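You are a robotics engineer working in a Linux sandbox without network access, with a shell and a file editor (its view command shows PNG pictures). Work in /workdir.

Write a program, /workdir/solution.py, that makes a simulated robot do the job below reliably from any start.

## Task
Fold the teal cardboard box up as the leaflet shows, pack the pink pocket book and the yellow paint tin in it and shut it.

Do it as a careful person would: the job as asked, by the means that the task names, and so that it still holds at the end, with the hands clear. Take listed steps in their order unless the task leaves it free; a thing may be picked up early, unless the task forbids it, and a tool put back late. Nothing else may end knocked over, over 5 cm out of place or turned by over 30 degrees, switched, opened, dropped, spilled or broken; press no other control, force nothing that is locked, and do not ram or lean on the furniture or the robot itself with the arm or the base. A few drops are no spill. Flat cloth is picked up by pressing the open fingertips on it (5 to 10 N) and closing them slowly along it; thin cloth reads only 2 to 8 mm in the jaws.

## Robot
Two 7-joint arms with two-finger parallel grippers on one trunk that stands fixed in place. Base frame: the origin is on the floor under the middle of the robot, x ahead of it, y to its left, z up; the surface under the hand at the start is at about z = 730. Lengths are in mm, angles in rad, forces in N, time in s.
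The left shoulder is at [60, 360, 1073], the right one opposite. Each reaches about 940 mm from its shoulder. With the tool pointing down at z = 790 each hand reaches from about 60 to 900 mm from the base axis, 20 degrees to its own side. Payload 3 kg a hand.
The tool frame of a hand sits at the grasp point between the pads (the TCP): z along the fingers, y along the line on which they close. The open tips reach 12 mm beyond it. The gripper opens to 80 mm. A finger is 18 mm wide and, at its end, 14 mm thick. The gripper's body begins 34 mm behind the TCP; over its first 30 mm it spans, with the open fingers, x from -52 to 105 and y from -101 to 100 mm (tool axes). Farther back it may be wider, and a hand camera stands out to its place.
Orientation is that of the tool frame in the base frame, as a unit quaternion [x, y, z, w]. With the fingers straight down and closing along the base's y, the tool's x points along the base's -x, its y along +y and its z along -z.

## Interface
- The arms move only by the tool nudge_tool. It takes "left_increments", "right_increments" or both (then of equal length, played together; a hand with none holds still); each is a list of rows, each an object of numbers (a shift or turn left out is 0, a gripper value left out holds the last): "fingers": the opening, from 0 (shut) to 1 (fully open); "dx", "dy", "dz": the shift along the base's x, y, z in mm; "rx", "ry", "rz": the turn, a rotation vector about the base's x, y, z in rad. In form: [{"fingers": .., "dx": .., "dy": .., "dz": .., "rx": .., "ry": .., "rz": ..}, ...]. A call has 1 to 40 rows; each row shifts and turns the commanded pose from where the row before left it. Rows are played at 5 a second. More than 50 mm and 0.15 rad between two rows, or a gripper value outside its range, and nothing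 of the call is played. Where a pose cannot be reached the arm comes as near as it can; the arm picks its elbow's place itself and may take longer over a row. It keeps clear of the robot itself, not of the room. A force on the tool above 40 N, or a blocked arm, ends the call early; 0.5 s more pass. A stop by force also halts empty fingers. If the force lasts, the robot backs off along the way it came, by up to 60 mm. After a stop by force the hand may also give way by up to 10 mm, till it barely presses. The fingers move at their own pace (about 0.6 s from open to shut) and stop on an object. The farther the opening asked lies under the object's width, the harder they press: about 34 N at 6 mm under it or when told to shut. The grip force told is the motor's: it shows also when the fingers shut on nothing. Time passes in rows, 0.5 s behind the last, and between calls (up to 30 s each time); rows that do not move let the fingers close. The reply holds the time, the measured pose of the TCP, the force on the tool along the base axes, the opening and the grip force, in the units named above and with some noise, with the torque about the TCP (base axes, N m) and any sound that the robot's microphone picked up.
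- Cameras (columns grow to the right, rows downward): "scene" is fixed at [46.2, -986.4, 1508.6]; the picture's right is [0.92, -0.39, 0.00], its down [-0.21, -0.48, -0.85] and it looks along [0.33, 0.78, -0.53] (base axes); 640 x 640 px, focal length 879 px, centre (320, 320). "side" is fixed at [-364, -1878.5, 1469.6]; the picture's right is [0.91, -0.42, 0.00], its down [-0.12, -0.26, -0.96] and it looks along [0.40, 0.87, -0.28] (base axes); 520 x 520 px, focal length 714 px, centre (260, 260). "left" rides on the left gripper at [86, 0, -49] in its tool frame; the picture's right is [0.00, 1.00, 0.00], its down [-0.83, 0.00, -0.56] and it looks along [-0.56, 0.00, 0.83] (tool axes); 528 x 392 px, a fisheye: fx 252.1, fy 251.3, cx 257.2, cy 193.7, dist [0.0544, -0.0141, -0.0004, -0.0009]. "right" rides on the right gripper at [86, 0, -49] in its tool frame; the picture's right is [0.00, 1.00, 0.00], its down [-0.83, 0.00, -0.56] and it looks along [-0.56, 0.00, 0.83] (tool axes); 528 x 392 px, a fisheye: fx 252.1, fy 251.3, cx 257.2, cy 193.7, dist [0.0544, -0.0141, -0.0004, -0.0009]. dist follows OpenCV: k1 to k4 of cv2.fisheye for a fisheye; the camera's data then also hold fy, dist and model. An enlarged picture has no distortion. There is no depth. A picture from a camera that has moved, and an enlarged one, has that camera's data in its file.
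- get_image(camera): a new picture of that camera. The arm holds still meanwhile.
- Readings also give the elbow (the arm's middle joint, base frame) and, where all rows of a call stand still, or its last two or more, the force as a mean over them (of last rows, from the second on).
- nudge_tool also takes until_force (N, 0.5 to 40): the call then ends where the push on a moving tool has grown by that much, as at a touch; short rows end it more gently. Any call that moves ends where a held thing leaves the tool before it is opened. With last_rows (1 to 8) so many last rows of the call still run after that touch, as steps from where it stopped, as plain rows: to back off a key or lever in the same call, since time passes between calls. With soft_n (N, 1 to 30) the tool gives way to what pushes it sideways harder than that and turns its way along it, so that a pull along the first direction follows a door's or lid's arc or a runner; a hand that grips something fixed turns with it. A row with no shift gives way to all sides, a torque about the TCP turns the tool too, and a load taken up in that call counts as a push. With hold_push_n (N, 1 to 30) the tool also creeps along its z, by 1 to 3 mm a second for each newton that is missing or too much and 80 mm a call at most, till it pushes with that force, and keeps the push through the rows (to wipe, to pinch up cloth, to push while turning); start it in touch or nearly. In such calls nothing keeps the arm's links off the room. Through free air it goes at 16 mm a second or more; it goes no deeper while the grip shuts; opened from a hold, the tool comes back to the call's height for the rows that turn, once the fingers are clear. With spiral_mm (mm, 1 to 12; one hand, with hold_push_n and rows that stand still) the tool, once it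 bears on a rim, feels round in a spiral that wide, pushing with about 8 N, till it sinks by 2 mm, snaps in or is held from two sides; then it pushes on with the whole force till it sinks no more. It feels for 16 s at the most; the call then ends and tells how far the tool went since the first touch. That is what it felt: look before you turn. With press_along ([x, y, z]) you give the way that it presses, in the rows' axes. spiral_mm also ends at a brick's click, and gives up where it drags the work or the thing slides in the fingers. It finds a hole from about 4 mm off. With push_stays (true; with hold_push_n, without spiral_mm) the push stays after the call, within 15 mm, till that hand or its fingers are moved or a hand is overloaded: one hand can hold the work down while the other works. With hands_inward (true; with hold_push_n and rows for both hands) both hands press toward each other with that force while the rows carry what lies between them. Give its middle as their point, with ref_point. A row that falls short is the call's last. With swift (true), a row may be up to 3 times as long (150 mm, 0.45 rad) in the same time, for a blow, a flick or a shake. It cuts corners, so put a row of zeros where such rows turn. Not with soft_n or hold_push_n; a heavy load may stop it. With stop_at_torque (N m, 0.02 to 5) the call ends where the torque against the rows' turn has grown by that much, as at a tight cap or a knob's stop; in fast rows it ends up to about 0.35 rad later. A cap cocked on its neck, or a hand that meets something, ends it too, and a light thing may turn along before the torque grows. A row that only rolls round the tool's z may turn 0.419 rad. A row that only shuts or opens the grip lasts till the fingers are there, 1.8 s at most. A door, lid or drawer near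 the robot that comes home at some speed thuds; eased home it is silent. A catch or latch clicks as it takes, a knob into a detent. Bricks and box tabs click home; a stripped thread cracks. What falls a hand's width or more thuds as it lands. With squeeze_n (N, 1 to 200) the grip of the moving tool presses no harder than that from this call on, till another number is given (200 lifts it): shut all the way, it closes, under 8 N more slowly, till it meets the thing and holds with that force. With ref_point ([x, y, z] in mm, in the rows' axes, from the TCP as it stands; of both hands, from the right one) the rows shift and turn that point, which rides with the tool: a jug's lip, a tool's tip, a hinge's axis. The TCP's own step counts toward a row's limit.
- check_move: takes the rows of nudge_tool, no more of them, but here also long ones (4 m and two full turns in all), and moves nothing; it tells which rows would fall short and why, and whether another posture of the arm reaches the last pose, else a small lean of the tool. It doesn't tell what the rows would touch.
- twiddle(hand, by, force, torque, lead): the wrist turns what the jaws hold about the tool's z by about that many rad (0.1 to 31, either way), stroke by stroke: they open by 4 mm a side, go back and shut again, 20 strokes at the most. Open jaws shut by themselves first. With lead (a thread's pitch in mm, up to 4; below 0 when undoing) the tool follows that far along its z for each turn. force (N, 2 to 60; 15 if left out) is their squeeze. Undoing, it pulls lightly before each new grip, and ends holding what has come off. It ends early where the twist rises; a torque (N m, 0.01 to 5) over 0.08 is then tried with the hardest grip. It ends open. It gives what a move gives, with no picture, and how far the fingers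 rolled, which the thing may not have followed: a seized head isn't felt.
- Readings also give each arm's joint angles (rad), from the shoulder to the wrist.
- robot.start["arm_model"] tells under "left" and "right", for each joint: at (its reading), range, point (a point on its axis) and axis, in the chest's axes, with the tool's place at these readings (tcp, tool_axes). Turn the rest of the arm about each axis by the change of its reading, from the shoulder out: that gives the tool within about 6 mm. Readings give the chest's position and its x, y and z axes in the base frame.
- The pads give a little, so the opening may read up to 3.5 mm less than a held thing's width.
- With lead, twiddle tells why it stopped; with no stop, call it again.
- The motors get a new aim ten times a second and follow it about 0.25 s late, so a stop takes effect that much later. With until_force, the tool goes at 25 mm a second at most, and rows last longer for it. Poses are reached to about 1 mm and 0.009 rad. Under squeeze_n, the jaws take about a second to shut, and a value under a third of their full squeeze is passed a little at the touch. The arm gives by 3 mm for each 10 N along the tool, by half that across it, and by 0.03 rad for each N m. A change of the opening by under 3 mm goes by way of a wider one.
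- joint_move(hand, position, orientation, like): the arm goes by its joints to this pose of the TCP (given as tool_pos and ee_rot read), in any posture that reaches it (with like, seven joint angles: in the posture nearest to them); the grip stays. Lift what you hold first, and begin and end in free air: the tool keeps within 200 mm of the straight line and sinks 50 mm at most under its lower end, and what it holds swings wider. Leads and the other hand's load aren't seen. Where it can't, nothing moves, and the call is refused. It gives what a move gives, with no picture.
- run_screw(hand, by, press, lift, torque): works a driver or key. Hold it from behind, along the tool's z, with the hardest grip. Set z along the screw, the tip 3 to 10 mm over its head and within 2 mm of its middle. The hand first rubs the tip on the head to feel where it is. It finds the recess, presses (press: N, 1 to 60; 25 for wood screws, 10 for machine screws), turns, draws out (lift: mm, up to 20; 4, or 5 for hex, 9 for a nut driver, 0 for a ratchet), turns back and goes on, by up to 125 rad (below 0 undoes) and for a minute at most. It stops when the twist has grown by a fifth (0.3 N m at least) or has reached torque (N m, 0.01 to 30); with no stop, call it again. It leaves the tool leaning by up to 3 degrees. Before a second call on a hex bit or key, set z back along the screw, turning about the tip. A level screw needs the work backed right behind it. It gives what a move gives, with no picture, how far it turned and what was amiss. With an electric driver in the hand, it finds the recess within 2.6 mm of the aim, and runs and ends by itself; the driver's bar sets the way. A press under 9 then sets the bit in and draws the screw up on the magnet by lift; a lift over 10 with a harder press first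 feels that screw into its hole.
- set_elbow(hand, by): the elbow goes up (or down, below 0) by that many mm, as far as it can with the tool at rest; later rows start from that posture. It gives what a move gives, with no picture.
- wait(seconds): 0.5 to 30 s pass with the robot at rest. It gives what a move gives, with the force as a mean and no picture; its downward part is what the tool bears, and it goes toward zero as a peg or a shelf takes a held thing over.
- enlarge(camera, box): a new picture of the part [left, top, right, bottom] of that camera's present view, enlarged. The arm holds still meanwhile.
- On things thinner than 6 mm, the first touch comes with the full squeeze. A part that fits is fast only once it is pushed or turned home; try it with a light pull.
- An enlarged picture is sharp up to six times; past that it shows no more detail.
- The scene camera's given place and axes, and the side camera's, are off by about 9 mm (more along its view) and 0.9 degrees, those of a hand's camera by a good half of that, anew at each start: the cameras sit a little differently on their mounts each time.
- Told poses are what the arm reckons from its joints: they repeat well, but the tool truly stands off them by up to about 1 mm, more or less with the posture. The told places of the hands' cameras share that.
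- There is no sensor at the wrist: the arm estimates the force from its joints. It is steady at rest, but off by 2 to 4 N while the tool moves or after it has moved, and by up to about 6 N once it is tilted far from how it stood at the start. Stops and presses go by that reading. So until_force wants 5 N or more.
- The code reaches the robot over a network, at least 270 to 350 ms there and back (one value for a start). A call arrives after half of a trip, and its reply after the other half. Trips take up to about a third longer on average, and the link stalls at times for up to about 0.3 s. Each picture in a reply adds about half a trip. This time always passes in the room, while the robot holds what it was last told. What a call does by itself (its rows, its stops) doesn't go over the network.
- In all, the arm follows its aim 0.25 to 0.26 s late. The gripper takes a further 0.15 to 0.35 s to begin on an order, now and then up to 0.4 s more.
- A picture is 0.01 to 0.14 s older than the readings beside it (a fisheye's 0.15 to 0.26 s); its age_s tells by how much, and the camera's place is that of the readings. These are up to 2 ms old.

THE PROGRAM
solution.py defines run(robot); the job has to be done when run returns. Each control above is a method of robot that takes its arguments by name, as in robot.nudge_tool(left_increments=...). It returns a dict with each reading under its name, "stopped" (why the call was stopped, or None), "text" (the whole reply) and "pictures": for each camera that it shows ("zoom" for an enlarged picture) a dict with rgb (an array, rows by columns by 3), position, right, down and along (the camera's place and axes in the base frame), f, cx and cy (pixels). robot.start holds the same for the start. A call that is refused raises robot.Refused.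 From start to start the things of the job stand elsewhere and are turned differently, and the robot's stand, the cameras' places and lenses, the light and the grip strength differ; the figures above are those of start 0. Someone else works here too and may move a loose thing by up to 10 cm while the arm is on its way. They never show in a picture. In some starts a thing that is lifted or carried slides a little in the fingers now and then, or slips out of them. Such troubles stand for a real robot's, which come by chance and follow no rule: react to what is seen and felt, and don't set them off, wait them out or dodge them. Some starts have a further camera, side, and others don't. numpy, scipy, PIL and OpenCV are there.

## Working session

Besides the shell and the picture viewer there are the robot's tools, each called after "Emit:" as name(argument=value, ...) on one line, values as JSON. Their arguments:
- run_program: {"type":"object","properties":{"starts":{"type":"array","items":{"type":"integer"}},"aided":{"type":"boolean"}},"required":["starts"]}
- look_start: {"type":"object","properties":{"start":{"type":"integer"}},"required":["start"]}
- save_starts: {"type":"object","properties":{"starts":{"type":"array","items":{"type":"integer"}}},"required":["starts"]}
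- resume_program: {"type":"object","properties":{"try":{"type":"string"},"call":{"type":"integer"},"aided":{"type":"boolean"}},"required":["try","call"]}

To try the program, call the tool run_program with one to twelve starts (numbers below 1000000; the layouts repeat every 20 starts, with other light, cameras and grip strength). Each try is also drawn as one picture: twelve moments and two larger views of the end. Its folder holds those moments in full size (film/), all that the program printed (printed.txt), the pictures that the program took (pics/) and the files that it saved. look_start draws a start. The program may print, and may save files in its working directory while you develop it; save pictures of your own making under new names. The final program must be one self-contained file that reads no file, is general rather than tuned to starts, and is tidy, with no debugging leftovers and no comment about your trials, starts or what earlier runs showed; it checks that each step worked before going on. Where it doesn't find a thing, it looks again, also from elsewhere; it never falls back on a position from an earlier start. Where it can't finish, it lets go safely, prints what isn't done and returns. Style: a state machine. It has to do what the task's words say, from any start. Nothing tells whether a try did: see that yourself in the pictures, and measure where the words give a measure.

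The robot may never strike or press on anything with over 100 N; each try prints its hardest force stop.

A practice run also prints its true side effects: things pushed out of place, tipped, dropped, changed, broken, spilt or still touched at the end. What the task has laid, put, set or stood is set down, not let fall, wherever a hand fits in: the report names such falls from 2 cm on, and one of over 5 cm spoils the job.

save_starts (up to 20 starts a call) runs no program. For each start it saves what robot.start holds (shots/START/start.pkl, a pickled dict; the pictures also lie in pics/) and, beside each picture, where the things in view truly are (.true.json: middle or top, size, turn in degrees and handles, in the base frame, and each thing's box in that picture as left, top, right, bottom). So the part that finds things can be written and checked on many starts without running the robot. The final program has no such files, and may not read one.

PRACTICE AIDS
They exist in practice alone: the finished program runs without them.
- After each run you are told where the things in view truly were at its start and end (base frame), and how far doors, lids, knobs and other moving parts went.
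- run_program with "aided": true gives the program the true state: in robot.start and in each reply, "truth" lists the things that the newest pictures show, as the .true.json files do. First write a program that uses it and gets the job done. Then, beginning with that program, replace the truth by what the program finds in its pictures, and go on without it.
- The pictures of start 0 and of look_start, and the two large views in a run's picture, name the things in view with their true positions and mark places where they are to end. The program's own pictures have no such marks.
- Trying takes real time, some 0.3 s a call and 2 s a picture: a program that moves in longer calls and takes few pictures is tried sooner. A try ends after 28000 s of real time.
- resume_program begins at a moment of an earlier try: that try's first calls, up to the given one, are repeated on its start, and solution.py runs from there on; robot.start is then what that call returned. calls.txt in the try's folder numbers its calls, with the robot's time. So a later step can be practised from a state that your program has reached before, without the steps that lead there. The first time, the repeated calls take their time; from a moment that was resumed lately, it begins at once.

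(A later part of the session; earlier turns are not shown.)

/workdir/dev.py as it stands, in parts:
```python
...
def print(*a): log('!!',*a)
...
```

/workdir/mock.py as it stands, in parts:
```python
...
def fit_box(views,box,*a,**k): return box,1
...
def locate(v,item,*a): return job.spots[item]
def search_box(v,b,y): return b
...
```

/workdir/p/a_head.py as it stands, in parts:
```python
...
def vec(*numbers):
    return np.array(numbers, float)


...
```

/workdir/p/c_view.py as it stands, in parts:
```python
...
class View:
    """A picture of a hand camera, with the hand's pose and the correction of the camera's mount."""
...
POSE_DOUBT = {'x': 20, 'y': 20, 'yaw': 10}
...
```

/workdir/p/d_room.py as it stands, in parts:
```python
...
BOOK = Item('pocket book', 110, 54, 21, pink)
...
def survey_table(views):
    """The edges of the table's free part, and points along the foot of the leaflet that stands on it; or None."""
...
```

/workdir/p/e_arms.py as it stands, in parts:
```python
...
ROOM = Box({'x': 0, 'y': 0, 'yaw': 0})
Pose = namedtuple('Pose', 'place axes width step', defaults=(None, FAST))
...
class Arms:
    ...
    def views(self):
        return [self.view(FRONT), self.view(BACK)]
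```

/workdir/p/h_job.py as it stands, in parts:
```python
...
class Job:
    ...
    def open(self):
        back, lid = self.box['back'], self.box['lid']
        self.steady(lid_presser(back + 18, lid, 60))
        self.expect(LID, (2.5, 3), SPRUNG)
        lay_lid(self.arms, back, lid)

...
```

```bash
cd /workdir && cat p/a_head.py p/c_view.py p/d_room.py; ls runs/106_start4018/pics | wc -l; ls runs/106_start4018/pics | sed -n '1,6p;200,230p' | tr '\n' ' '
```

```text
"""Fold the teal mailer box, pack the pocket book and the paint tin in it, and shut it.

Lengths are in mm and angles in degrees. The box frame has its origin on the table under the
middle of the box's floor, x away from the robot, y toward the lid and z up. It is mirrored when
the lid lies to the robot's right, so one description of each step serves both cases. FRONT is
the hand on the front wall's side and BACK the hand on the lid's side.
"""
import re
from collections import Counter, namedtuple
from contextlib import suppress
from enum import Enum

import cv2
import numpy as np
from scipy.ndimage import map_coordinates
from scipy.optimize import least_squares
from scipy.spatial.distance import cdist
from scipy.spatial.transform import Rotation

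X, Y, Z = np.eye(3)
NEAR, FAR = -1, 1
FRONT, BACK = -1, 1
RIGHT, LEFT = -1, 1
TABLE_Z = 730.0
CARD = 3.0


def vec(*numbers):
    return np.array(numbers, float)


def cos(angle):
    return np.cos(np.radians(angle))


def sin(angle):
    return np.sin(np.radians(angle))


def wrap(angle, period=360):
    return (angle + period / 2) % period - period / 2


def turn(axis, angle):
    """Matrix of a turn about a unit axis."""
    return cv2.Rodrigues(np.radians(angle) * vec(*axis))[0]


# ---------------------------------------------------------------- pictures

class View:
    """A picture of a hand camera, with the hand's pose and the correction of the camera's mount."""

    def __init__(self, arm, picture, hand, mount):
        self.arm, self.picture, self.hand = arm, picture, hand
        self.rgb = cv2.GaussianBlur(picture['rgb'].astype(np.float32), (0, 0), 0.6)
        red, green, blue = np.moveaxis(self.rgb, -1, 0)
        self.cyan = (green + blue) / 2 - 0.76 * red
        self.teal = ((np.minimum(green, blue) > 1.4 * red + 4)
                     & (blue > 0.7 * green) & (green > 0.7 * blue))
        self.remount(mount)

    def remount(self, mount):
        told = np.stack([self.picture[key] for key in ('right', 'down', 'along')], 1)
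        self.eye = self.picture['position'] + told @ mount[:3]
        self.axes = told @ cv2.Rodrigues(np.radians(mount[3:]))[0]

    def project(self, points):
        local = (points - self.eye) @ self.axes
        radius = np.hypot(local[..., 0], local[..., 1]) + 1e-9
        angle = np.minimum(np.arctan2(radius, local[..., 2]), 1.5)
        bent = angle * np.polyval([*self.picture['dist'][::-1], 1], angle ** 2)
        centre = vec(self.picture['cx'], self.picture['cy']) - 0.5
        focal = vec(self.picture['f'], self.picture['fy'])
        return local[..., :2] * (bent / radius)[..., None] * focal + centre

    def sees(self, points, margin=4):
        """Which points lie in the picture and are not behind the camera's own hand."""
        rays = points - self.eye
        pixels = self.project(points)
        seen = np.all((pixels > 4) & (pixels < vec(*self.teal.shape[::-1]) - 5), -1)
        seen &= rays @ self.axes[:, 2] > cos(59) * np.linalg.norm(rays, axis=-1)
        eye, rays = (self.eye - self.hand.place) @ self.hand.axes, rays @ self.hand.axes
        for plane in (10, -10):
            reach = (plane - eye[0]) / np.minimum(rays[..., 0], -1e-6)
            across = np.abs(eye[1] + reach * rays[..., 1]) - self.hand.width / 2
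            along = eye[2] + reach * rays[..., 2]
            finger = (along < 13 + margin) & (across > -margin) & (across < 20 + margin - along / 3)
            seen &= ~(finger | (along < -28))
        return seen

    def sample(self, image, pixels):
        return map_coordinates(image.astype(np.float32), [pixels[..., 1], pixels[..., 0]],
                               order=1, mode='nearest')

    def colours(self, points):
        pixels = self.project(points)
        return np.stack([self.sample(self.rgb[..., i], pixels) for i in range(3)])


class Outline:
    """Points on the rims of the box's teal faces in one view, and the edges found near them."""

    def __init__(self, view, box, reach):
        self.view = view
        frames = box.frames()
        owner, flat, outward = [], [], []
        for index, (name, panel) in enumerate(PANELS.items()):
            axes, shift = frames[name]
            for face in (-1, 1):
                owner += [index] * len(panel.rim)
                flat.append(panel.rim + face * CARD / 2 * Z)
                outward.append(np.cross(panel.rim_normals, Z) @ axes.T)
        self.owner, self.flat = np.array(owner), np.concatenate(flat)
        points = self.points(frames)
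        rays = points - view.eye
        aside = np.cross(rays, np.concatenate(outward))
        aside *= 0.5 / np.linalg.norm(aside, axis=1, keepdims=True)
        depths, teals = zip(*(box.cast(view.eye, rays + way * aside) for way in (1, -1)))
        aside *= np.where(teals[0], -1, 1)[:, None]
        keep = (teals[0] != teals[1]) & (np.minimum(*depths) > 0.97) & view.sees(points)
        pixels = view.project(points)
        normals = view.project(points + aside) - pixels
        scale = np.linalg.norm(normals, axis=1, keepdims=True) + 1e-9
        keep &= ~box.cast(view.eye, rays + aside / scale * 1.8)[1]
        keep &= box.cast(view.eye, rays - aside / scale * 2.5)[1]
        self.expected = self.owner[keep]
        self.normals = (normals / scale)[keep]
        self.targets, found = self.search(pixels[keep], self.normals, reach)
        self.owner, self.flat = self.owner[keep][found], self.flat[keep][found]
        self.normals, self.targets = self.normals[found], self.targets[found]

    def search(self, pixels, normals, reach):
        """Where along each normal the teal falls off most sharply, and whether it does at all."""
        steps = np.arange(-reach - 2, reach + 2.1, 0.5)
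        cyan = self.view.sample(self.view.cyan, pixels[:, None] + steps[:, None] * normals[:, None])
        teal = self.view.sample(self.view.teal, pixels[:, None] + steps[:, None] * normals[:, None])
        fall = cyan[:, 2:-4] - cyan[:, 4:-2]
        before, middle, after = fall[:, :-2], fall[:, 1:-1], fall[:, 2:]
        share = 1 - np.maximum(np.minimum(cyan[:, 6:-2], cyan[:, 8:]), 0) / np.maximum(cyan[:, :-8], 1)
        edge = (middle >= before) & (middle > after) & (teal[:, :-8] > 0.5) & (share > 0.4)
        best = np.argmax(edge * (share + 1 - 0.4 * np.abs(steps[4:-4]) / reach), 1)
        at = np.arange(len(pixels)), best
        peak = 0.25 * (after[at] - before[at]) / (2 * middle[at] - before[at] - after[at] + 1e-9)
        return pixels + (steps[4:-4][best] + peak)[:, None] * normals, edge[at]

    def points(self, frames):
        axes, shifts = (np.array([frames[name][i] for name in PANELS]) for i in (0, 1))
        return np.einsum('nij,nj->ni', axes[self.owner], self.flat) + shifts[self.owner]

    def errors(self, frames):
        return np.sum((self.view.project(self.points(frames)) - self.targets) * self.normals, 1)


MOUNT_DOUBT = vec(6, 6, 6, 0.5, 0.5, 0.5)
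POSE_DOUBT = {'x': 20, 'y': 20, 'yaw': 10}


def fit_box(views, box, doubt, mounts=None, reaches=(12, 7, 4, 2)):
    """Fit the entries of the box named in doubt, and the cameras' mounts if they are given.

    Gives the box and the share of its expected outline that the pictures bear out.
    """
    names, arms = list(doubt), list(mounts or ())
    prior = np.r_[[box[name] for name in names], np.zeros(len(MOUNT_DOUBT) * len(arms))]
    spread = np.r_[list(doubt.values()), np.tile(MOUNT_DOUBT, len(arms))]
    values = np.concatenate([prior[:len(names)]] + [mounts[arm] for arm in arms])

    def adopt(values):
        if arms:
            mounts.update(zip(arms, values[len(names):].reshape(len(arms), -1)))
            for view in views:
                view.remount(mounts[view.arm])
        return box.changed(zip(names, values))

    def misfit(values, outlines, scale):
        frames = adopt(values).frames()
        errors = np.concatenate([outline.errors(frames) for outline in outlines]) / scale
        return np.r_[np.sign(errors) * np.sqrt(np.log1p(errors ** 2)) * scale, (values - prior) / spread]

    for reach in reaches:
        outlines = [Outline(view, adopt(values), reach) for view in views]
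        values = least_squares(misfit, values, x_scale=spread, args=(outlines, reach / 4),
                               max_nfev=12, xtol=1e-6, ftol=1e-4).x
    box = adopt(values)
    agreed = sum(np.sum(np.abs(outline.errors(box.frames())) < 1.2) for outline in outlines)
    return box, agreed / max(30, sum(len(outline.expected) for outline in outlines))


def stray_card(view, box, table):
    """The area of the table around the box that looks teal although the box should not cover it."""
    points = box.to_base(lattice(np.arange(-170, 171, 5), np.arange(-230, 361, 5)).reshape(-1, 3))
    teal = view.sample(cv2.erode(view.teal.astype(np.uint8), np.ones((7, 7), np.uint8)), view.project(points))
    before_leaflet = points[:, 0] < table.leaflet[:, 0].min(initial=np.inf)
    points = points[view.sees(points) & (teal > 0.5) & before_leaflet]
    return 25 * np.isinf(box.cast(view.eye, points - view.eye)[0]).sum()


def likeliest(views, boxes):
    """The box whose outline the pictures bear out best; the first, if there is little to choose."""
    def support(box):
        outlines = [Outline(view, box, 3) for view in views]
        return sum(len(outline.owner) - 0.5 * len(outline.expected) for outline in outlines) + 3 * (box is boxes[0])

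    return max(boxes, key=support)


# ---------------------------------------------------------------- things on the table

CELL = 3
Table = namedtuple('Table', 'near far right left leaflet')
Item = namedtuple('Item', 'name length width height colour')
Spot = namedtuple('Spot', 'place yaw whole')


def pink(red, green, blue):
    return (green < 0.75 * red - 3) & (blue > 1.02 * green)


def yellow(red, green, blue):
    return (blue < 0.52 * green - 3) & (green > 0.78 * red) & (green < 1.1 * red)


BOOK = Item('pocket book', 110, 54, 21, pink)
TIN = Item('paint tin', 100, 48, 19, yellow)


def lattice(xs, ys, z=0):
    return np.stack(np.meshgrid(xs, ys, [z], indexing='ij'), -1)[:, :, 0]


GRID = lattice(np.arange(120, 1020, CELL), np.arange(-420, 660, CELL), TABLE_Z)


def largest_patch(mask, operation, size):
    mask = cv2.morphologyEx(mask.astype(np.uint8), operation, np.ones((size, size), np.uint8))
    _, labels = cv2.connectedComponents(mask)
    return labels == 1 + np.argmax(np.bincount(labels.ravel(), minlength=2)[1:])


def search_box(views, box, yaws):
    """Rough pose of the box, by matching its footprint to a map of the table; or None."""
    points = GRID + CARD * Z
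    votes = sum(view.sees(points) * (2 * view.sample(view.teal, view.project(points)) - 1)
                for view in views)
    half = 320 // CELL
    votes = np.pad(np.clip(votes, -1, 1), half).astype(np.float32)
    best, found = 0.6, None
    for yaw in yaws:
        frames = box.changed({'x': 0, 'y': 0, 'yaw': yaw}).frames()
        shape = np.zeros((2 * half + 1, 2 * half + 1), np.float32)
        for name, panel in PANELS.items():
            corners = (panel.corners @ frames[name][0].T + frames[name][1])[:, 1::-1] / CELL + half
            cv2.fillConvexPoly(shape, np.round(corners).astype(np.int32), 1)
        _, score, _, (column, row) = cv2.minMaxLoc(cv2.matchTemplate(votes, shape, cv2.TM_CCORR))
        if score / shape.sum() > best:
            best = score / shape.sum()
            found = box.changed({'x': GRID[row, column, 0], 'y': GRID[row, column, 1], 'yaw': yaw})
    return found


def span(share, places):
    """The ends of the stretch over which most of the map shows the table."""
    total = np.cumsum(share - 0.75)
    last = np.argmax(total - np.minimum.accumulate(total))
    return places[np.argmin(total[:last + 1])] + CELL, places[last]


def survey_table(views):
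    """The edges of the table's free part, and points along the foot of the leaflet that stands on it; or None."""
    bare, covered, paper = np.zeros((3, *GRID.shape[:2]), bool)
    for view in views:
        red, green, blue = (cv2.GaussianBlur(part, (0, 0), 1) + 1 for part in view.colours(GRID))
        tint, seen = np.log(np.stack([green / red, blue / green], -1)), view.sees(GRID)
        wood = seen & np.all(np.abs(tint - (-0.07, -0.35)) < (0.13, 0.17), -1)
        if wood.any():
            tint -= np.median(tint[wood], 0)
            bare |= seen & np.all(np.abs(tint) < (0.05, 0.12), -1)
            covered |= seen & (np.all(tint > (0.25, 0.15), -1) | pink(red, green, blue) | yellow(red, green, blue))
            paper |= seen & np.all(np.abs(tint - (0.12, 0.32)) < (0.12, 0.16), -1)
    xs, ys = GRID[:, 0, 0], GRID[0, :, 1]
    top = largest_patch(bare | covered, cv2.MORPH_CLOSE, 5)
    near, _ = span(top[:, np.abs(ys - 100) < 350].mean(1), xs)
    right, left = span(top[np.abs(xs - near - 150) <= 150].mean(0), ys)
    if left - right < 600:
        return None
    paper &= ~bare & (xs[:, None] > near + 250) & (ys > right) & (ys < left - 60)
    paper = largest_patch(paper, cv2.MORPH_OPEN, 3)
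    columns = np.flatnonzero(paper.any(0))
    foot = GRID[paper.argmax(0)[columns], columns]
    far = np.min(foot[:, 0] + np.maximum(0, np.abs(foot[:, 1]) - 170) / 4, initial=np.inf)
    return Table(near, far, right, left, foot[foot[:, 0] < far + 100])


def measure(view, item, table, level, glare):
    """The item's spot, by its colour once that share of the white is taken out; or None."""
    def patch(points, gap):
        colours = view.colours(points)
        mask = item.colour(*colours - glare * colours.min(0)) & view.sees(points, margin=0)
        mask &= (points[..., 0] > table.near - 30) & (points[..., 1] > table.right + 10)
        return points[largest_patch(mask, cv2.MORPH_CLOSE, gap)]

    rough = patch(GRID + (level + item.height) * Z, 5)
    if len(rough) * CELL ** 2 < 0.15 * item.length * item.width:
        return None
    fine = patch(rough.mean(0) + lattice(np.arange(-90, 90), np.arange(-90, 90)), 15)
    middle, size, yaw = cv2.minAreaRect(fine[:, :2].astype(np.float32))
    if size[0] < size[1]:
        size, yaw = size[::-1], yaw + 90
    place, axes = vec(*middle, TABLE_Z + level), turn(Z, yaw)[:, :2]
    true_size = vec(item.length, item.width)
    excess, eye = size - true_size, (view.eye - place) @ axes
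    flanks = np.sign(eye) * (np.abs(eye) > true_size / 2) * np.maximum(excess, 0)
    return Spot(place - axes @ flanks / 2, yaw, bool(np.all((excess > -7) & (excess < 16))))


def locate(view, item, table, level=0):
    """Where the item lies on a surface at that height, and whether all its top shows; or None."""
    spot = measure(view, item, table, level, 0)
    for glare in 0.25, 0.45:
        if spot and not spot.whole:
            paler = measure(view, item, table, level, glare)
            spot = paler if paler and paler.whole else spot
    return spot


def footprint(item, spot, margin=0):
    """Points that cover the item where it lies."""
    length, width = item.length / 2 + margin, item.width / 2 + margin
    points = lattice(np.linspace(-length, length, 9), np.linspace(-width, width, 5))
    return spot.place + points.reshape(-1, 3) @ turn(Z, spot.yaw).T
742
000_left.json 000_left.png 000_right.json 000_right.png 000_scene.json 000_scene.png 351_left.png 353_left.json 353_left.png 355_left.json 355_left.png 357_left.json 357_left.png 359_left.json 359_left.png 361_left.json 361_left.png 365_right.json 365_right.png 366_left.json 366_left.png 370_left.json 370_left.png 372_left.json 372_left.png 374_left.json 374_left.png 376_left.json 376_left.png 378_left.json 378_left.png 380_left.json 380_left.png 382_left.json 382_left.png 384_left.json 384_left.png 
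```

```bash
cd /workdir && ls runs/106_start4018/pics/*.png | xargs -n1 basename | sed -n '80,112p' | tr '\n' ' '; python3 - <<'E'
from PIL import Image
import glob
d='runs/106_start4018/pics/'
fs=['000_left','370_left','372_left','374_left','376_left','378_left']
im=Image.new('RGB',(528*3,392*2))
for i,f in enumerate(fs): im.paste(Image.open(d+f+'.png'),(528*(i%3),392*(i//3)))
im.save('/tmp/v1.png')
E
cat runs/106_start4018/pics/370_left.json; sed -n '368,380p' runs/106_start4018/calls.txt | cut -c1-200
```

```text
278_left.png 281_right.png 282_left.png 294_right.png 296_left.png 300_right.png 301_left.png 313_right.png 314_left.png 318_right.png 319_left.png 327_right.png 328_left.png 332_right.png 333_left.png 340_right.png 341_left.png 345_left.png 347_left.png 349_left.png 351_left.png 353_left.png 355_left.png 357_left.png 359_left.png 361_left.png 365_right.png 366_left.png 370_left.png 372_left.png 374_left.png 376_left.png 378_left.png {"position": [440.1, 280.5, 930.6], "right": [-1.0, -0.0009, -0.0029], "down": [-0.0024, 0.8281, 0.5606], "along": [0.0019, 0.5606, -0.8281], "f": 252.1, "cx": 257.2, "cy": 193.7, "fy": 251.3, "dist": [0.0544, -0.0141, -0.0004, -0.0009], "model": "fisheye", "age_s": 0.259}368 836.1 s nudge_tool
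369 842.1 s nudge_tool
370 842.5 s get_image
371 843.9 s nudge_tool
372 844.2 s get_image
373 845.6 s nudge_tool
374 846.1 s get_image
375 847.8 s nudge_tool
376 848.2 s get_image
377 849.5 s nudge_tool
378 849.9 s get_image
379 851.3 s nudge_tool
380 851.7 s get_image
```

View /tmp/v1.png

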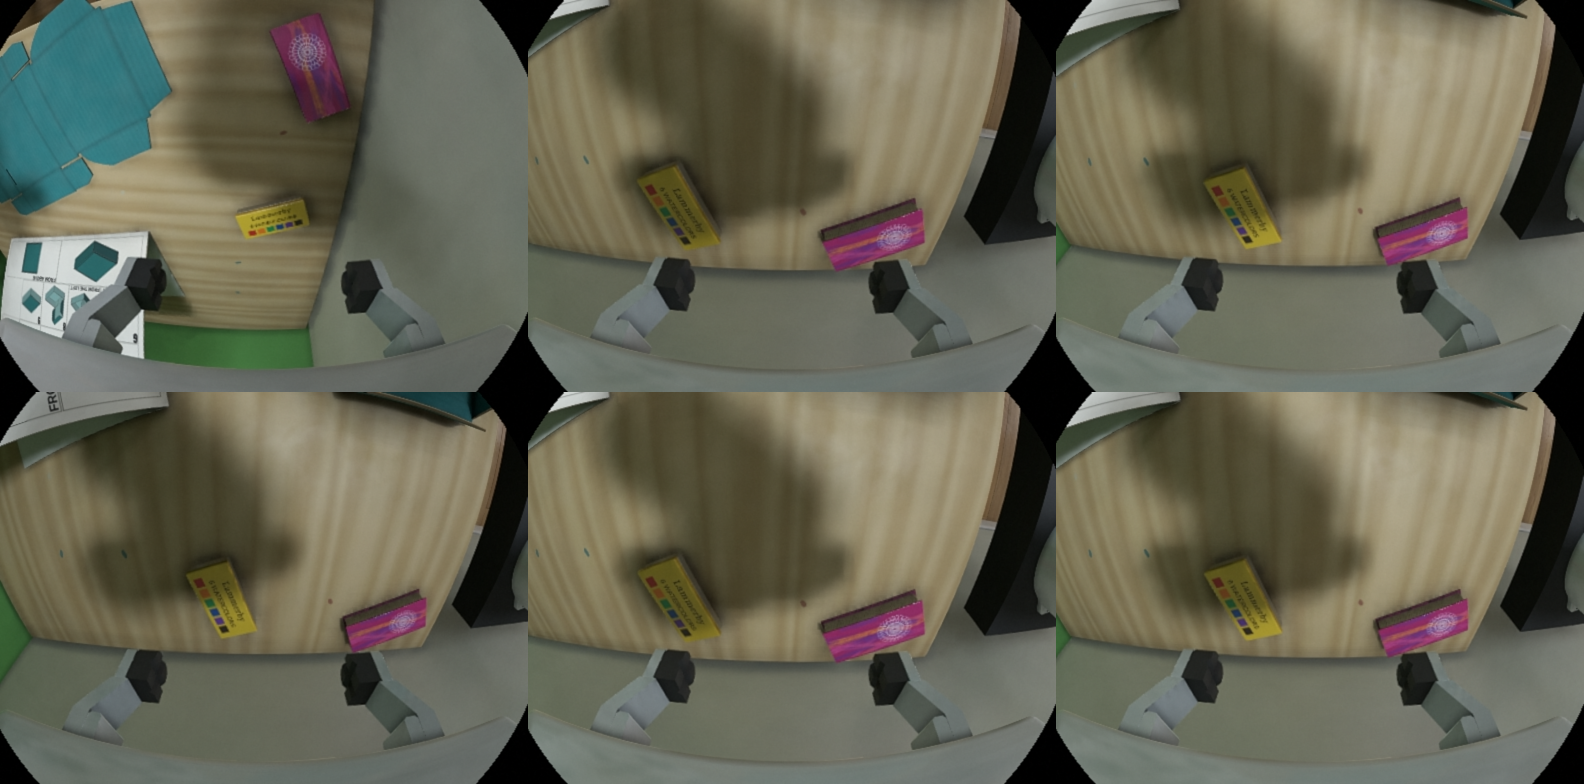

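```bash
cd /workdir && cat > off.py <<'E'
"""offline helpers: views from saved pictures"""
import json,glob,numpy as np
from PIL import Image
src=''.join(open(f).read() for f in sorted(glob.glob('/workdir/p/*.py')))
exec(src)
CAM=np.stack([vec(0,1,0),vec(-.829,0,-.559),vec(-.559,0,.829)],1)
def load(f,width=80,mount=None):
    j=json.load(open(f[:-4]+'.json'));p={k:(np.array(v) if isinstance(v,list) else v) for k,v in j.items()};p['rgb']=np.array(Image.open(f).convert('RGB'))
    told=np.stack([p[k] for k in('right','down','along')],1);ax=told@CAM.T
    return View('left' if 'left' in f else 'right',p,Pose(p['position']-ax@vec(86,0,-49),ax,width),np.zeros(6) if mount is None else mount)
def pics(d): return sorted(f for f in glob.glob('/workdir/runs/%s/pics/*.png'%d) if not f.split('/')[-1].startswith('000'))
def calib(d):
    fs=pics(d);views=[load(f) for f in fs[:6]]
    box=search_box(views[:2],ROOM,range(-180,180,3));box=fit_box(views[:2],box,POSE_DOUBT)[0]
    mounts={a:np.zeros(6) for a in('left','right')};box,share=fit_box(views,box,POSE_DOUBT,mounts,(16,12,7,4,2))
    return mounts,survey_table(views[:4]),box
np.set_printoptions(precision=1,suppress=True,linewidth=200)
E
cat > /tmp/t1.py <<'E'
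import sys;sys.path.insert(0,'/workdir')
from off import *
import off
mounts,table,box=calib('106_start4018');print(table[:4],mounts)
_m=cv2.minAreaRect
def spy(p):
    r=_m(p);print('   rect',np.round(r[0]),np.round(r[1],1),round(r[2]),len(p));return r
cv2.minAreaRect=spy
for n in(370,372,374):
    v=load('runs/106_start4018/pics/%d_left.png'%n,80,mounts['left']);print(n,v.eye,locate(v,BOOK,table))
E
python3 /tmp/t1.py; cat p/g_pack.py
```

```text
(np.float64(240.0), np.float64(597.25), np.float64(-312.0), np.float64(537.0)) {'left': array([ 2.6,  3.6, -6.8,  0.2, -0.2, -0.7]), 'right': array([-6.5,  3.7, -1.1,  0.3, -0.3, -0.6])}
   rect [342. 462.] [111.1  72.3] 24 7545
   rect [342. 462.] [111.   72.4] 24 7588
   rect [342. 462.] [111.3  72.7] 24 7603
370 [437.5 279.7 938.2] Spot(place=array([337.9, 470. , 730. ]), yaw=24.145544052124023, whole=False)
   rect [342. 462.] [111.3  73.8] 24 7438
   rect [342. 462.] [111.1  74.2] 24 7456
   rect [342. 462.] [111.3  74.2] 24 7484
372 [472.5 268.8 953.6] Spot(place=array([337.6, 471. , 730. ]), yaw=24.26129150390625, whole=False)
   rect [342. 461.] [112.2  72.7] 24 7426
   rect [342. 460.] [112.2  72.7] 24 7456
   rect [342. 460.] [112.3  72.8] 24 7480
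374 [507.9 259.2 968.7] Spot(place=array([337.4, 468.6, 730. ]), yaw=23.96249008178711, whole=False)


# ---------------------------------------------------------------- moving things about

GRIP_HEIGHT = 8         # of the fingertips over an item's underside
CLEARANCE = 15          # of a carried item over the highest part of the box
HAND_REACH = 115        # from the TCP to the ends of the gripper's body
SHOULDER = vec(60, 360)
CLING = 0.94            # share of the fingertips' way that the card follows
SLACK = 3               # how far the arms give before it begins to
SHARES = {BOOK: (-63, 1), TIN: (-63, 73)}   # the stretch of the box, along y, that each item may take
SLOTS = {BOOK: -31, TIN: 42}                # where it is meant to lie
LANDINGS = {BOOK: -12, TIN: 42}             # where it is set down, with room for the fingers
SIDEWAYS = aim(270)
FOLDING_ROOM = (((-180, -140), (180, 275)), ((-90, -220), (90, 317)),
                ((-80, -295), (5, 0)), ((-50, 0), (30, 345)))
PACKING_ROOM = (((-115, -100), (150, 310)),)


def leeway(table, side):
    """The range of x in which the box leaves room for a finger at its edge on that side, or else for both arms."""
    ranges = {NEAR: (table.near + 138, np.inf), FAR: (-np.inf, table.far - 213)}
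    return ranges.get(side, (min(348, table.far - 207), table.far - 180))


def work_pose(box, table, side=0, aside=None):
    """The box as it is to lie: square to the robot, with room on that side, and that far toward the FRONT hand."""
    x = np.clip(470, table.near + 150, table.near + 161 + 7 * box.mirror)
    x = min(x, np.clip(362, table.far - 225, table.far - 195))
    x = np.clip(x, *(vec(*leeway(table, side)) + (5, -5)))
    y = -box.mirror * aside if aside else -box.mirror * np.interp(x, (390, 470), (15, 35)) - 12
    return box.changed({'x': x, 'y': y, 'yaw': box['yaw'] - wrap(box['yaw'], 180)})


def distance(box, other):
    return np.linalg.norm(box.corners() - other.corners(), axis=1).max()


def dragging(pose, shift, angle=0):
    """The way of a hand that moves with a thing, which shifts and turns about the frame's origin."""
    count = 1 + int(np.hypot(np.linalg.norm(shift) / 2.2, angle / 0.8))
    return [Pose(share * shift + turn(Z, share * angle) @ pose.place, turn(Z, share * angle) @ pose.axes, pose.width)
            for share in [*np.linspace(0, 1, count + 1), 1]]


def in_the_way(item, spot, box):
    points = box.from_base(footprint(item, spot))[:, :2]
    room = PACKING_ROOM if box['flap'] > 45 else FOLDING_ROOM
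    return any(np.all((points > low) & (points < high), 1).any() for low, high in room)


def in_box(spot, box):
    return np.all(np.abs(box.from_base(spot.place)[:2]) < 65)


def askew(spot, box):
    return abs(wrap(spot.yaw - box['yaw'], 180)) > 4


def berth(box, y):
    return Spot(box.to_base(vec(0, y, CARD)), box['yaw'], True)


def in_slot(item, spot, box):
    """Whether the item lies in its part of the box, clear of where the wings and the flap go."""
    x, y, _ = box.from_base(footprint(item, spot)).T
    least, most = SHARES[item]
    return np.abs(x).max() < 69 and least < y.min() and y.max() < most


def gap(points, others):
    return cdist(points[:, :2], others[:, :2]).min(initial=np.inf)


def reach(place):
    """How far a place lies from under the left shoulder."""
    return np.linalg.norm(place[:2] - SHOULDER)


def graspable(item, spot, box, table, neighbour, spare=0):
    """Whether the hand has room to take the item; neighbour covers the other item."""
    across = turn(Z, spot.yaw)[:, 1]
    fingers = spot.place + np.outer((item.width / 2 + vec(8, 22, 8, 22)) * (1, 1, -1, -1), across)
    above = spot.place + 1000 * Z
    return (spot.place[1] < table.left - HAND_REACH - spare and reach(spot.place) > 305 + spare
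            and gap(spot.place[None], table.leaflet) > 80 + spare
            and gap(fingers, neighbour) > 13 + spare
            and box.cast(above, (fingers - above) / 1000)[0].min() > 993)


def free_spot(item, spot, box, table, neighbour):
    """The nearest place on the table to which the item can slide, to lie handy and out of the way."""
    shifts = lattice(np.arange(-200, 261, 10), np.arange(-200, 201, 10)).reshape(-1, 3)
    covered = footprint(item, spot)
    for spare in 12, 4:
        room = min(spare - 2, gap(covered, neighbour))
        padded = item._replace(length=item.length + 2 * spare, width=item.width + 2 * spare)
        for shift in sorted(shifts, key=np.linalg.norm):
            goal = spot._replace(place=spot.place + shift)
            if (goal.place[0] > table.near + 58 + spare and graspable(item, goal, box, table, neighbour, spare)
                    and not in_the_way(padded, goal, box)
                    and all(gap(covered + share * shift, neighbour) >= room for share in np.linspace(0.2, 1, 5))):
                return goal
    raise Trouble(f'there is no free place for the {item.name}')


def bearing(place, yaw):
    """The bearing of the left hand's camera along that line which its wrist can take there."""
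    least = 100 + np.degrees(np.arctan2(*(place[:2] - SHOULDER)[::-1]))
    return least + (yaw - least) % 180


def holds(arms, hand, item):
    return not arms.aimed(hand).width and abs(arms.measured(hand).width - item.width + 1) < 6


def set_down(arms, hand, item, tip, place):
    """Lower the held item till it stands on something, and let go of it."""
    place = vec(*place) + GRIP_HEIGHT * Z
    arms.go({hand: [tip.at(place + 12 * Z, 5), tip.at(place - 4 * Z, 2)]}, until_force=7)
    if holds(arms, hand, item) and arms.touch(hand, tip)[2] > place[2] + 13:
        raise Trouble(f'the {item.name} met something on its way down')
    arms.go({hand: [arms.shifted(hand, 0, width=item.width + 6)] * 4 + arms.rise(hand, 80, item.width + 6)})
```

```bash
cd /workdir && tail -62 runs/106_start4001/calls.txt | awk '{printf "%s:%s:%s ",$1,$2,substr($4,1,3)} NF>4{print}'; ls runs/106_start4001/pics/*.png | xargs -n1 basename | tail -26 | tr '\n' ' '
```

```text
351:846.6:get 352:847.1:get 353:850.4:nud 354:854.4:nud 355:862.6:nud 356:871.4:nud 357:874.4:nud 358:876.2:nud 359:878.7:nud 360:882.3:nud 361:884.7:nud 362:886.3:nud 363:888.3:nud 364:891.0:nud 365:906.8:wai 366:910.0:nud 367:913.2:nud 368:914.8:nud 369:915.1:get 370:915.6:get 371:923.0:joi 372:924.6:joi 373:926.3:nud 374:926.6:get 375:927.0:get 376:929.5:nud 377:929.9:get 378:930.3:get 379:933.3:joi 380:934.9:nud 381:935.2:get 382:935.6:get 383:938.1:nud 384:938.4:get 385:938.9:get 386:941.7:nud 387:942.0:get 388:942.5:get 389:945.8:nud 390:954.7:nud 391:957.1:nud 392:958.9:nud 393:961.3:nud 394:964.9:nud 395:967.4:nud 396:969.0:nud 397:971.0:nud 398:973.6:nud 399:989.4:wai 400:991.9:nud 401:995.1:nud 402:996.7:nud 403:997.0:get 404:997.5:get 405:1004.9:joi 406:1006.7:joi 407:1008.8:nud 408:1009.2:get 409:1009.6:get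 410:1011.8:nud 411:1012.1:get 412:1012.6:get 382_left.png 387_right.png 388_left.png 393_left.png 396_right.png 397_left.png 400_right.png 401_left.png 419_right.png 420_left.png 425_right.png 426_left.png 428_right.png 429_left.png 432_right.png 433_left.png 435_right.png 436_left.png 438_right.png 439_left.png 455_right.png 456_left.png 460_right.png 461_left.png 463_right.png 464_left.png 
```

```bash
cd /workdir && cat p/b_box.py; sed -n '1,100p;196,262p' p/f_fold.py
```

```text
# ---------------------------------------------------------------- the box's shape

class Panel:
    """A flat, convex part of the blank. Its outline begins with the two ends of its crease."""

    def __init__(self, parent, outline):
        self.parent = parent
        self.corners = np.array([(x, y, CARD / 2) for x, y in outline])
        edges = np.roll(self.corners, -1, 0) - self.corners
        lengths = np.linalg.norm(edges, axis=1)
        normals = np.cross(edges, Z) / lengths[:, None]
        self.normals = normals * np.sign((self.corners[0] - self.corners.mean(0)) @ normals[0])
        self.axis = np.cross(Z, self.normals[0])
        marks = [(i, along / length) for i, length in enumerate(lengths)
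                 for along in np.linspace(3, length - 3, int(length / 6))]
        self.rim = np.array([self.corners[i] + share * edges[i] for i, share in marks])
        self.rim_normals = np.array([self.normals[i] for i, _ in marks])


def symmetric(half):
    """Outline of a panel on the blank's long axis, from the half with positive x."""
    mirrored = [(-x, y) for x, y in half]
    return mirrored[:1] + half + mirrored[:0:-1]


def blank_panels():
    panels = {
        'floor': Panel(None, symmetric([(81.5, -76.6), (81.5, 76.7)])),
        'front': Panel('floor', symmetric([(82.7, -76.6), (82.7, -124.6)])),
        'top': Panel('front', symmetric([(78.5, -124.6), (78.5, -131.3)])),
        'inner': Panel('top', symmetric([(78.5, -131.3), (76.2, -177.2)])),
        'back': Panel('floor', symmetric([(82.7, 76.7), (82.7, 124.6)])),
        'lid': Panel('back', symmetric([(77.5, 124.6), (77.5, 267.6)])),
        'flap': Panel('lid', symmetric([(72, 267.6), (60.5, 307.5)])),
    }
    for side in (NEAR, FAR):
        for name, parent, outline in (
                (('side', side), 'floor', [(81.5, -73), (81.5, 73), (129.5, 73), (129.5, -73)]),
                (('ear', side, FRONT), ('side', side),
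                 [(85, -73), (128, -73), (128, -112), (117.5, -132.7), (85, -132.7)]),
                (('ear', side, BACK), ('side', side),
                 [(85, 73), (128, 73), (128, 108.5), (118, 128.2), (85, 128.2)]),
                (('tab', side), 'inner', [(29, -177.2), (61, -177.2), (60, -180.2), (30, -180.2)]),
                (('wing', side), 'lid',
                 [(77.5, 260.8), (77.5, 130.6), (86, 132), (100, 144.8), (117.5, 174), (117.5, 245.3)])):
            panels[name] = Panel(parent, [(side * x, y) for x, y in outline])
    return panels


PANELS = blank_panels()


class Box:
    """Where the box lies ('x', 'y', 'yaw') and how far each panel is folded."""

    def __init__(self, state):
        self.state = {**dict.fromkeys(PANELS, 0.0), **state}
        self.origin = vec(state['x'], state['y'], TABLE_Z)
        self.mirror = 1 if cos(state['yaw']) > 0 else -1
        self.axes = turn(Z, state['yaw']) @ np.diag([self.mirror, 1, 1])

    def __getitem__(self, name):
        return self.state[name]

    def changed(self, values):
        return Box({**self.state, **dict(values)})

    def to_base(self, points):
        return self.origin + points @ self.axes.T

    def from_base(self, points):
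        return (points - self.origin) @ self.axes

    def frames(self):
        """For each panel, the turn and shift that take its flat points to the base frame."""
        frames = {None: (self.axes, self.origin)}
        for name, panel in PANELS.items():
            axes, shift = frames[panel.parent]
            folded = axes @ turn(panel.axis, self[name])
            frames[name] = folded, shift + (axes - folded) @ panel.corners[0]
        return frames

    def corners(self):
        frames = self.frames()
        return np.concatenate([panel.corners @ frames[name][0].T + frames[name][1]
                               for name, panel in PANELS.items()])

    def cast(self, eye, rays):
        """How far each ray goes to the card, and whether it meets a teal face or a cut edge."""
        depth, teal = np.full(len(rays), np.inf), np.zeros(len(rays), bool)
        frames = self.frames()
        for name, panel in PANELS.items():
            axes, shift = frames[name]
            normals = np.vstack([Z, -Z, panel.normals])
            offsets = np.r_[CARD, 0, np.sum(panel.normals * panel.corners, 1)]
            speed = rays @ axes @ normals.T + 1e-12
            reach = (offsets - normals @ ((eye - shift) @ axes)) / speed
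            entries = np.where(speed < 0, reach, 0)
            entry = entries.max(1)
            hit = (entry < np.where(speed > 0, reach, np.inf).min(1)) & (entry < depth)
            depth[hit] = entry[hit]
            teal[hit] = np.isin(entries[hit].argmax(1), PRINTED[name])
        return depth, teal


def printed_faces(name):
    """Faces of a panel's slab that are teal: its two sides and the edges that are creases."""
    panel = PANELS[name]
    children = [child for child in PANELS.values() if child.parent == name]
    return [0, 1, 2] + [2 + np.argmin(panel.normals @ child.normals[0]) for child in children]


PRINTED = {name: printed_faces(name) for name in PANELS}




# ---------------------------------------------------------------- folding

SIDE_X, WALL_Y, WALL_TOP = 81.5, 76.7, 51
SPRING_BACK = 0.62      # share of a crease's turn that stays
PRESSER = Tip(abreast(BACK, 3), 50, MIDDLE)

Lift = namedtuple('Lift', 'hand hinge length axes holder hold_at')
LIFTS = {
    ('side', NEAR): Lift(FRONT, (-SIDE_X, -28), 48, abreast(FRONT, 12, 5), Tip(abreast(BACK), 36), (46, 28)),
    ('side', FAR): Lift(BACK, (SIDE_X, 28), 48, abreast(BACK, 12, -5), Tip(abreast(FRONT), 36), (-46, -28)),
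    'front': Lift(FRONT, (-42, -WALL_Y), 103.4, aim(180, -6, 4), Tip(aim(0, 6), 78), (14, 75)),
    ('wing', NEAR): Lift(BACK, (-77.5, 236), 39.5, abreast(BACK, 14, 5), Tip(abreast(FRONT, 12), 20), (55, 140)),
    ('wing', FAR): Lift(FRONT, (77.5, 182), 39.5, abreast(FRONT, 10, -6), Tip(abreast(BACK, 14), 40), (-10, 255)),
    'flap': Lift(BACK, (30, 267.6), 40, aim(180, 6, -4), Tip(abreast(FRONT, 12), 40), (-10, 138)),
}


class Crease:
    """A panel that turns up from the table, and the hand that works it with the outside of a finger."""

    def __init__(self, arms, panel):
        self.arms, self.lift = arms, LIFTS[panel]
        self.hand, self.length = self.lift.hand, self.lift.length
        self.hinge, self.outward = vec(*self.lift.hinge, 0), -PANELS[panel].normals[0]
        self.tip = Tip(self.lift.axes, AJAR).flank(-self.outward)

    def at(self, out, up, step=FAST):
        return self.tip.at(self.hinge + out * self.outward + up * Z, step)

    def behind(self, angle, preload=0, step=FAST):
        """The finger holding the panel at that angle: against its rim, or on its face once past upright."""
        reach, overlap = (self.length - preload, 9) if angle < 87 else (self.length - 9, 0)
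        up = reach * sin(angle) + CARD / 2 * (1 - cos(angle)) - overlap
        return self.at(reach * cos(angle) + CARD / 2 * sin(angle), max(2.5, up), step)

    def hover(self):
        return {self.hand: self.at(self.length + 5, 62), -self.hand: self.lift.holder.at((*self.lift.hold_at, 70))}

    def hold(self):
        """Press the card down, drawing toward the working hand and against the arm's creep from its shoulder."""
        tip, place = self.lift.holder, vec(*self.lift.hold_at, CARD)
        pressed = place + vec(-3.3, -2.3 * self.hand, -12) + 2 * self.outward
        self.arms.go({-self.hand: tip.land(place, 2) + [tip.at(pressed, 1.5)]})

    def pick(self, top=50, preloads=(5, 5)):
        """Raise the flat panel by pressing on its cut edge and drawing the finger up along its arc."""
        arms, hand, length = self.arms, self.hand, self.length
        arms.go({hand: self.tip.land(self.hinge + (length + 5) * self.outward, 2)})
        self.hinge[2] = arms.touch(hand, self.tip)[2]
        climb = max(0, 0.3 * (arms.frame.axes @ self.outward)[0])
        arms.go({hand: [self.at(length + 5, -0.2), self.at(length, -0.2, 2),
                        self.at(length - preloads[0], -0.2 - climb * preloads[0], 1.5)]})
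        rim = (arms.touch(hand, self.tip) - self.hinge) @ self.outward
        self.hinge += (rim + 1 - length) * self.outward

        def arc(angle, preload):
            reach = length - preload
            return self.at(reach * cos(angle) + CARD / 2 * sin(angle) - 1,
                           reach * sin(angle) + CARD / 2 * (1 - cos(angle)) - climb * preload * cos(angle))

        arms.go({hand: [arc(angle, np.interp(angle, (2, top), preloads)) for angle in np.linspace(2, top, 13)]})
        lifted = (arms.measured(hand).place - arms.aimed(hand).place) @ self.outward > 1.3
        arms.go({hand: [arc(top * share, preloads[0] / 2) for share in (0.85, 0.7, 0.55)]
                 + [self.at(length + out, length * 0.35) for out in (1, 4)]})
        return lifted

    def fold(self, start, top, dwell):
        """Push the raised panel over to the top angle, let the crease set, and ease off."""
        start = max(14, 0.75 * start)
        self.arms.go({self.hand: [self.behind(start, -7), self.behind(start, 0, 3)]
                      + [self.behind(angle, np.interp(angle, (30, 75), (4, 0))) for angle in np.arange(start, top, 7)]
                      + [self.behind(top)]})
        if dwell:
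            self.arms.wait(dwell)
        free = 0.42 * top - 8
        self.arms.go({self.hand: [self.behind(angle) for angle in np.linspace(top - 10, free, 8)]
                      + [self.at(self.length * cos(free) + 3, self.length + 14)]})


def wall_grip(hand, side, height, width, step=FAST):
    tip = Tip(abreast(hand, 12, 3 * side), width)
    return tip.at((side * (SIDE_X + 0.05 * height), 46 * hand, height), step)


def grip_wall(arms, hand, side):
    arms.go({hand: [wall_grip(hand, side, 16, 32, 15)] + [wall_grip(hand, side, 16, 0)] * 4})
    if not 0.5 < arms.measured(hand).width < 6:
        raise Trouble('the side wall is not between the fingers')


def ear_finger(side, end, angle, height=30, gap=0, step=FAST):
    along, across = vec(-side * sin(angle), end * cos(angle), 0), vec(side * cos(angle), end * sin(angle), 0)
    gap += CARD / 2 + 17 * abs(cos(angle)) + 9 * abs(sin(angle))
    tip = Tip(abreast(end, 12, 6) if side == NEAR else abreast(end, 8), AJAR, MIDDLE)
    return tip.at(vec(83 * side, 73 * end, height) + 40 * along + gap * across, step)


def fold_ear(arms, side, end, top):


def lid_presser(back, lid, height=CARD, step=FAST):
    """The fingers over the inside of the lid's far end, at these angles of the back wall and the lid."""
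    return PRESSER.at((0, WALL_Y + 48 * cos(back) + 132 * cos(back + lid),
                       48 * sin(back) + 132 * sin(back + lid) + height), step)


def lay_lid(arms, back, lid):
    """Press the lid down on the table, first at its far end and then by the back wall."""
    arms.go({BACK: [lid_presser(back + 18, lid)]
             + [lid_presser(share * back, share * lid, 8, 10) for share in np.linspace(1, 0, 12)]
             + [lid_presser(0, 0, 45, 10)] + PRESSER.land((0, 137, CARD), 4)})
    arms.wait(10)


def wing_grip(angle, width, height=31, step=FAST):
    """The hand at the near wing, when the lid and the back wall have risen by that angle."""
    place = -76, WALL_Y + 153 * cos(angle) - height * sin(angle), \
        CARD / 2 + (153 + angle / 30) * sin(angle) + height * cos(angle)
    return Tip(aim(90, 3, -0.55 * angle), width, 3 * Z).at(place, step)


def lift_lid(arms):
    """Pull the flat lid up by its near wing, so that it stays off the table."""
    arms.go({BACK: [wing_grip(0, 26, step=15)] + [wing_grip(0, 0)] * 5}, squeeze_n=15)
    arms.go({BACK: [wing_grip(angle, 0) for angle in [*np.linspace(3, 62, 16), *np.linspace(56, 32, 5)]]
             + [wing_grip(32, 26)] * 4 + [wing_grip(32, 26, 79, 15)]})


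def lid_finger(slope, reach, depth=0, step=FAST, lean=10, width=50, x=0):
    """The fingers on the outside of the lid, that far from its hinge, when the back wall stands."""
    place = x, WALL_Y - reach * cos(slope) + CARD / 2 * sin(slope), \
        WALL_TOP - CARD / 2 + reach * sin(slope) + CARD / 2 * cos(slope) - depth
    return Tip(abreast(BACK, lean), width, NOSE).at(place, step)


def swing_lid(arms):
    """Push the raised lid from behind till the back wall stands and the lid slopes over the box."""
    tip = Tip(abreast(BACK, 3), 30, NOSE)

    def rising(angle, gap=0, step=FAST):
        return tip.at((18, WALL_Y + (192.4 + gap) * cos(angle), 191 * sin(angle) - 12.5), step)

    arms.go({BACK: [tip.at((18, 290, 150)), rising(14, 12), rising(14, 0, 5)]
             + [rising(angle) for angle in np.linspace(17, 90, 20)]
             + [lid_finger(slope, np.interp(slope, (42, 66), (80, 134)), lean=14, width=30, x=18)
                for slope in np.linspace(86, 42, 14)]
             + [lid_finger(38, 45, 1, 8)]}, squeeze_n=200)


def tuck_flap(arms):
    """Lower the lid with one hand while the other bends the flap in past the front wall."""
    def nose(y, z, step=FAST):
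        return Tip(abreast(FRONT, 10), 44, NOSE).at((0, y, z), step)

    arms.go({FRONT: [arms.shifted(FRONT, 12 * Z, 4), arms.shifted(FRONT, (0, -50, 14), 30)]})
    arms.go({BACK: [lid_finger(slope, 45, 1.5, 2) for slope in (32, 26, 21)], FRONT: [nose(-115, 64)]})
    arms.go({FRONT: [nose(-95, 64)] + [nose(y, z, 3) for y, z in ((-86, 63), (-78, 59), (-70, 56.5), (-64, 56))]})
    arms.go({BACK: [lid_finger(14, 45, 3, 1.5), lid_finger(10, 45, 3.5, 1.5)]})
    arms.go({FRONT: [nose(-72, 56, 3), nose(-90, 60, 20)]})
    arms.go({BACK: [lid_finger(5, 45, 4, 1.5), lid_finger(0, 45, 4, 1.5)]})
    arms.go({FRONT: [nose(-80, 75), nose(-48, 70), nose(-48, 50, 3)]})
    arms.wait(15)
    arms.go({BACK: [arms.shifted(BACK, 12 * Z, 2), arms.shifted(BACK, (0, 50, 60))]})
    arms.go({FRONT: [arms.shifted(FRONT, 24 * Z, 2)]})
```

```bash
cd /workdir && python3 - <<'E'
from PIL import Image
d='runs/106_start4001/pics/'
fs=['419_right','425_right','428_right','420_left','426_left','429_left']
im=Image.new('RGB',(528*3,392*2))
for i,f in enumerate(fs): im.paste(Image.open(d+f+'.png'),(528*(i%3),392*(i//3)))
im.save('/tmp/v1.png')
E
```

```text
(no output)
```

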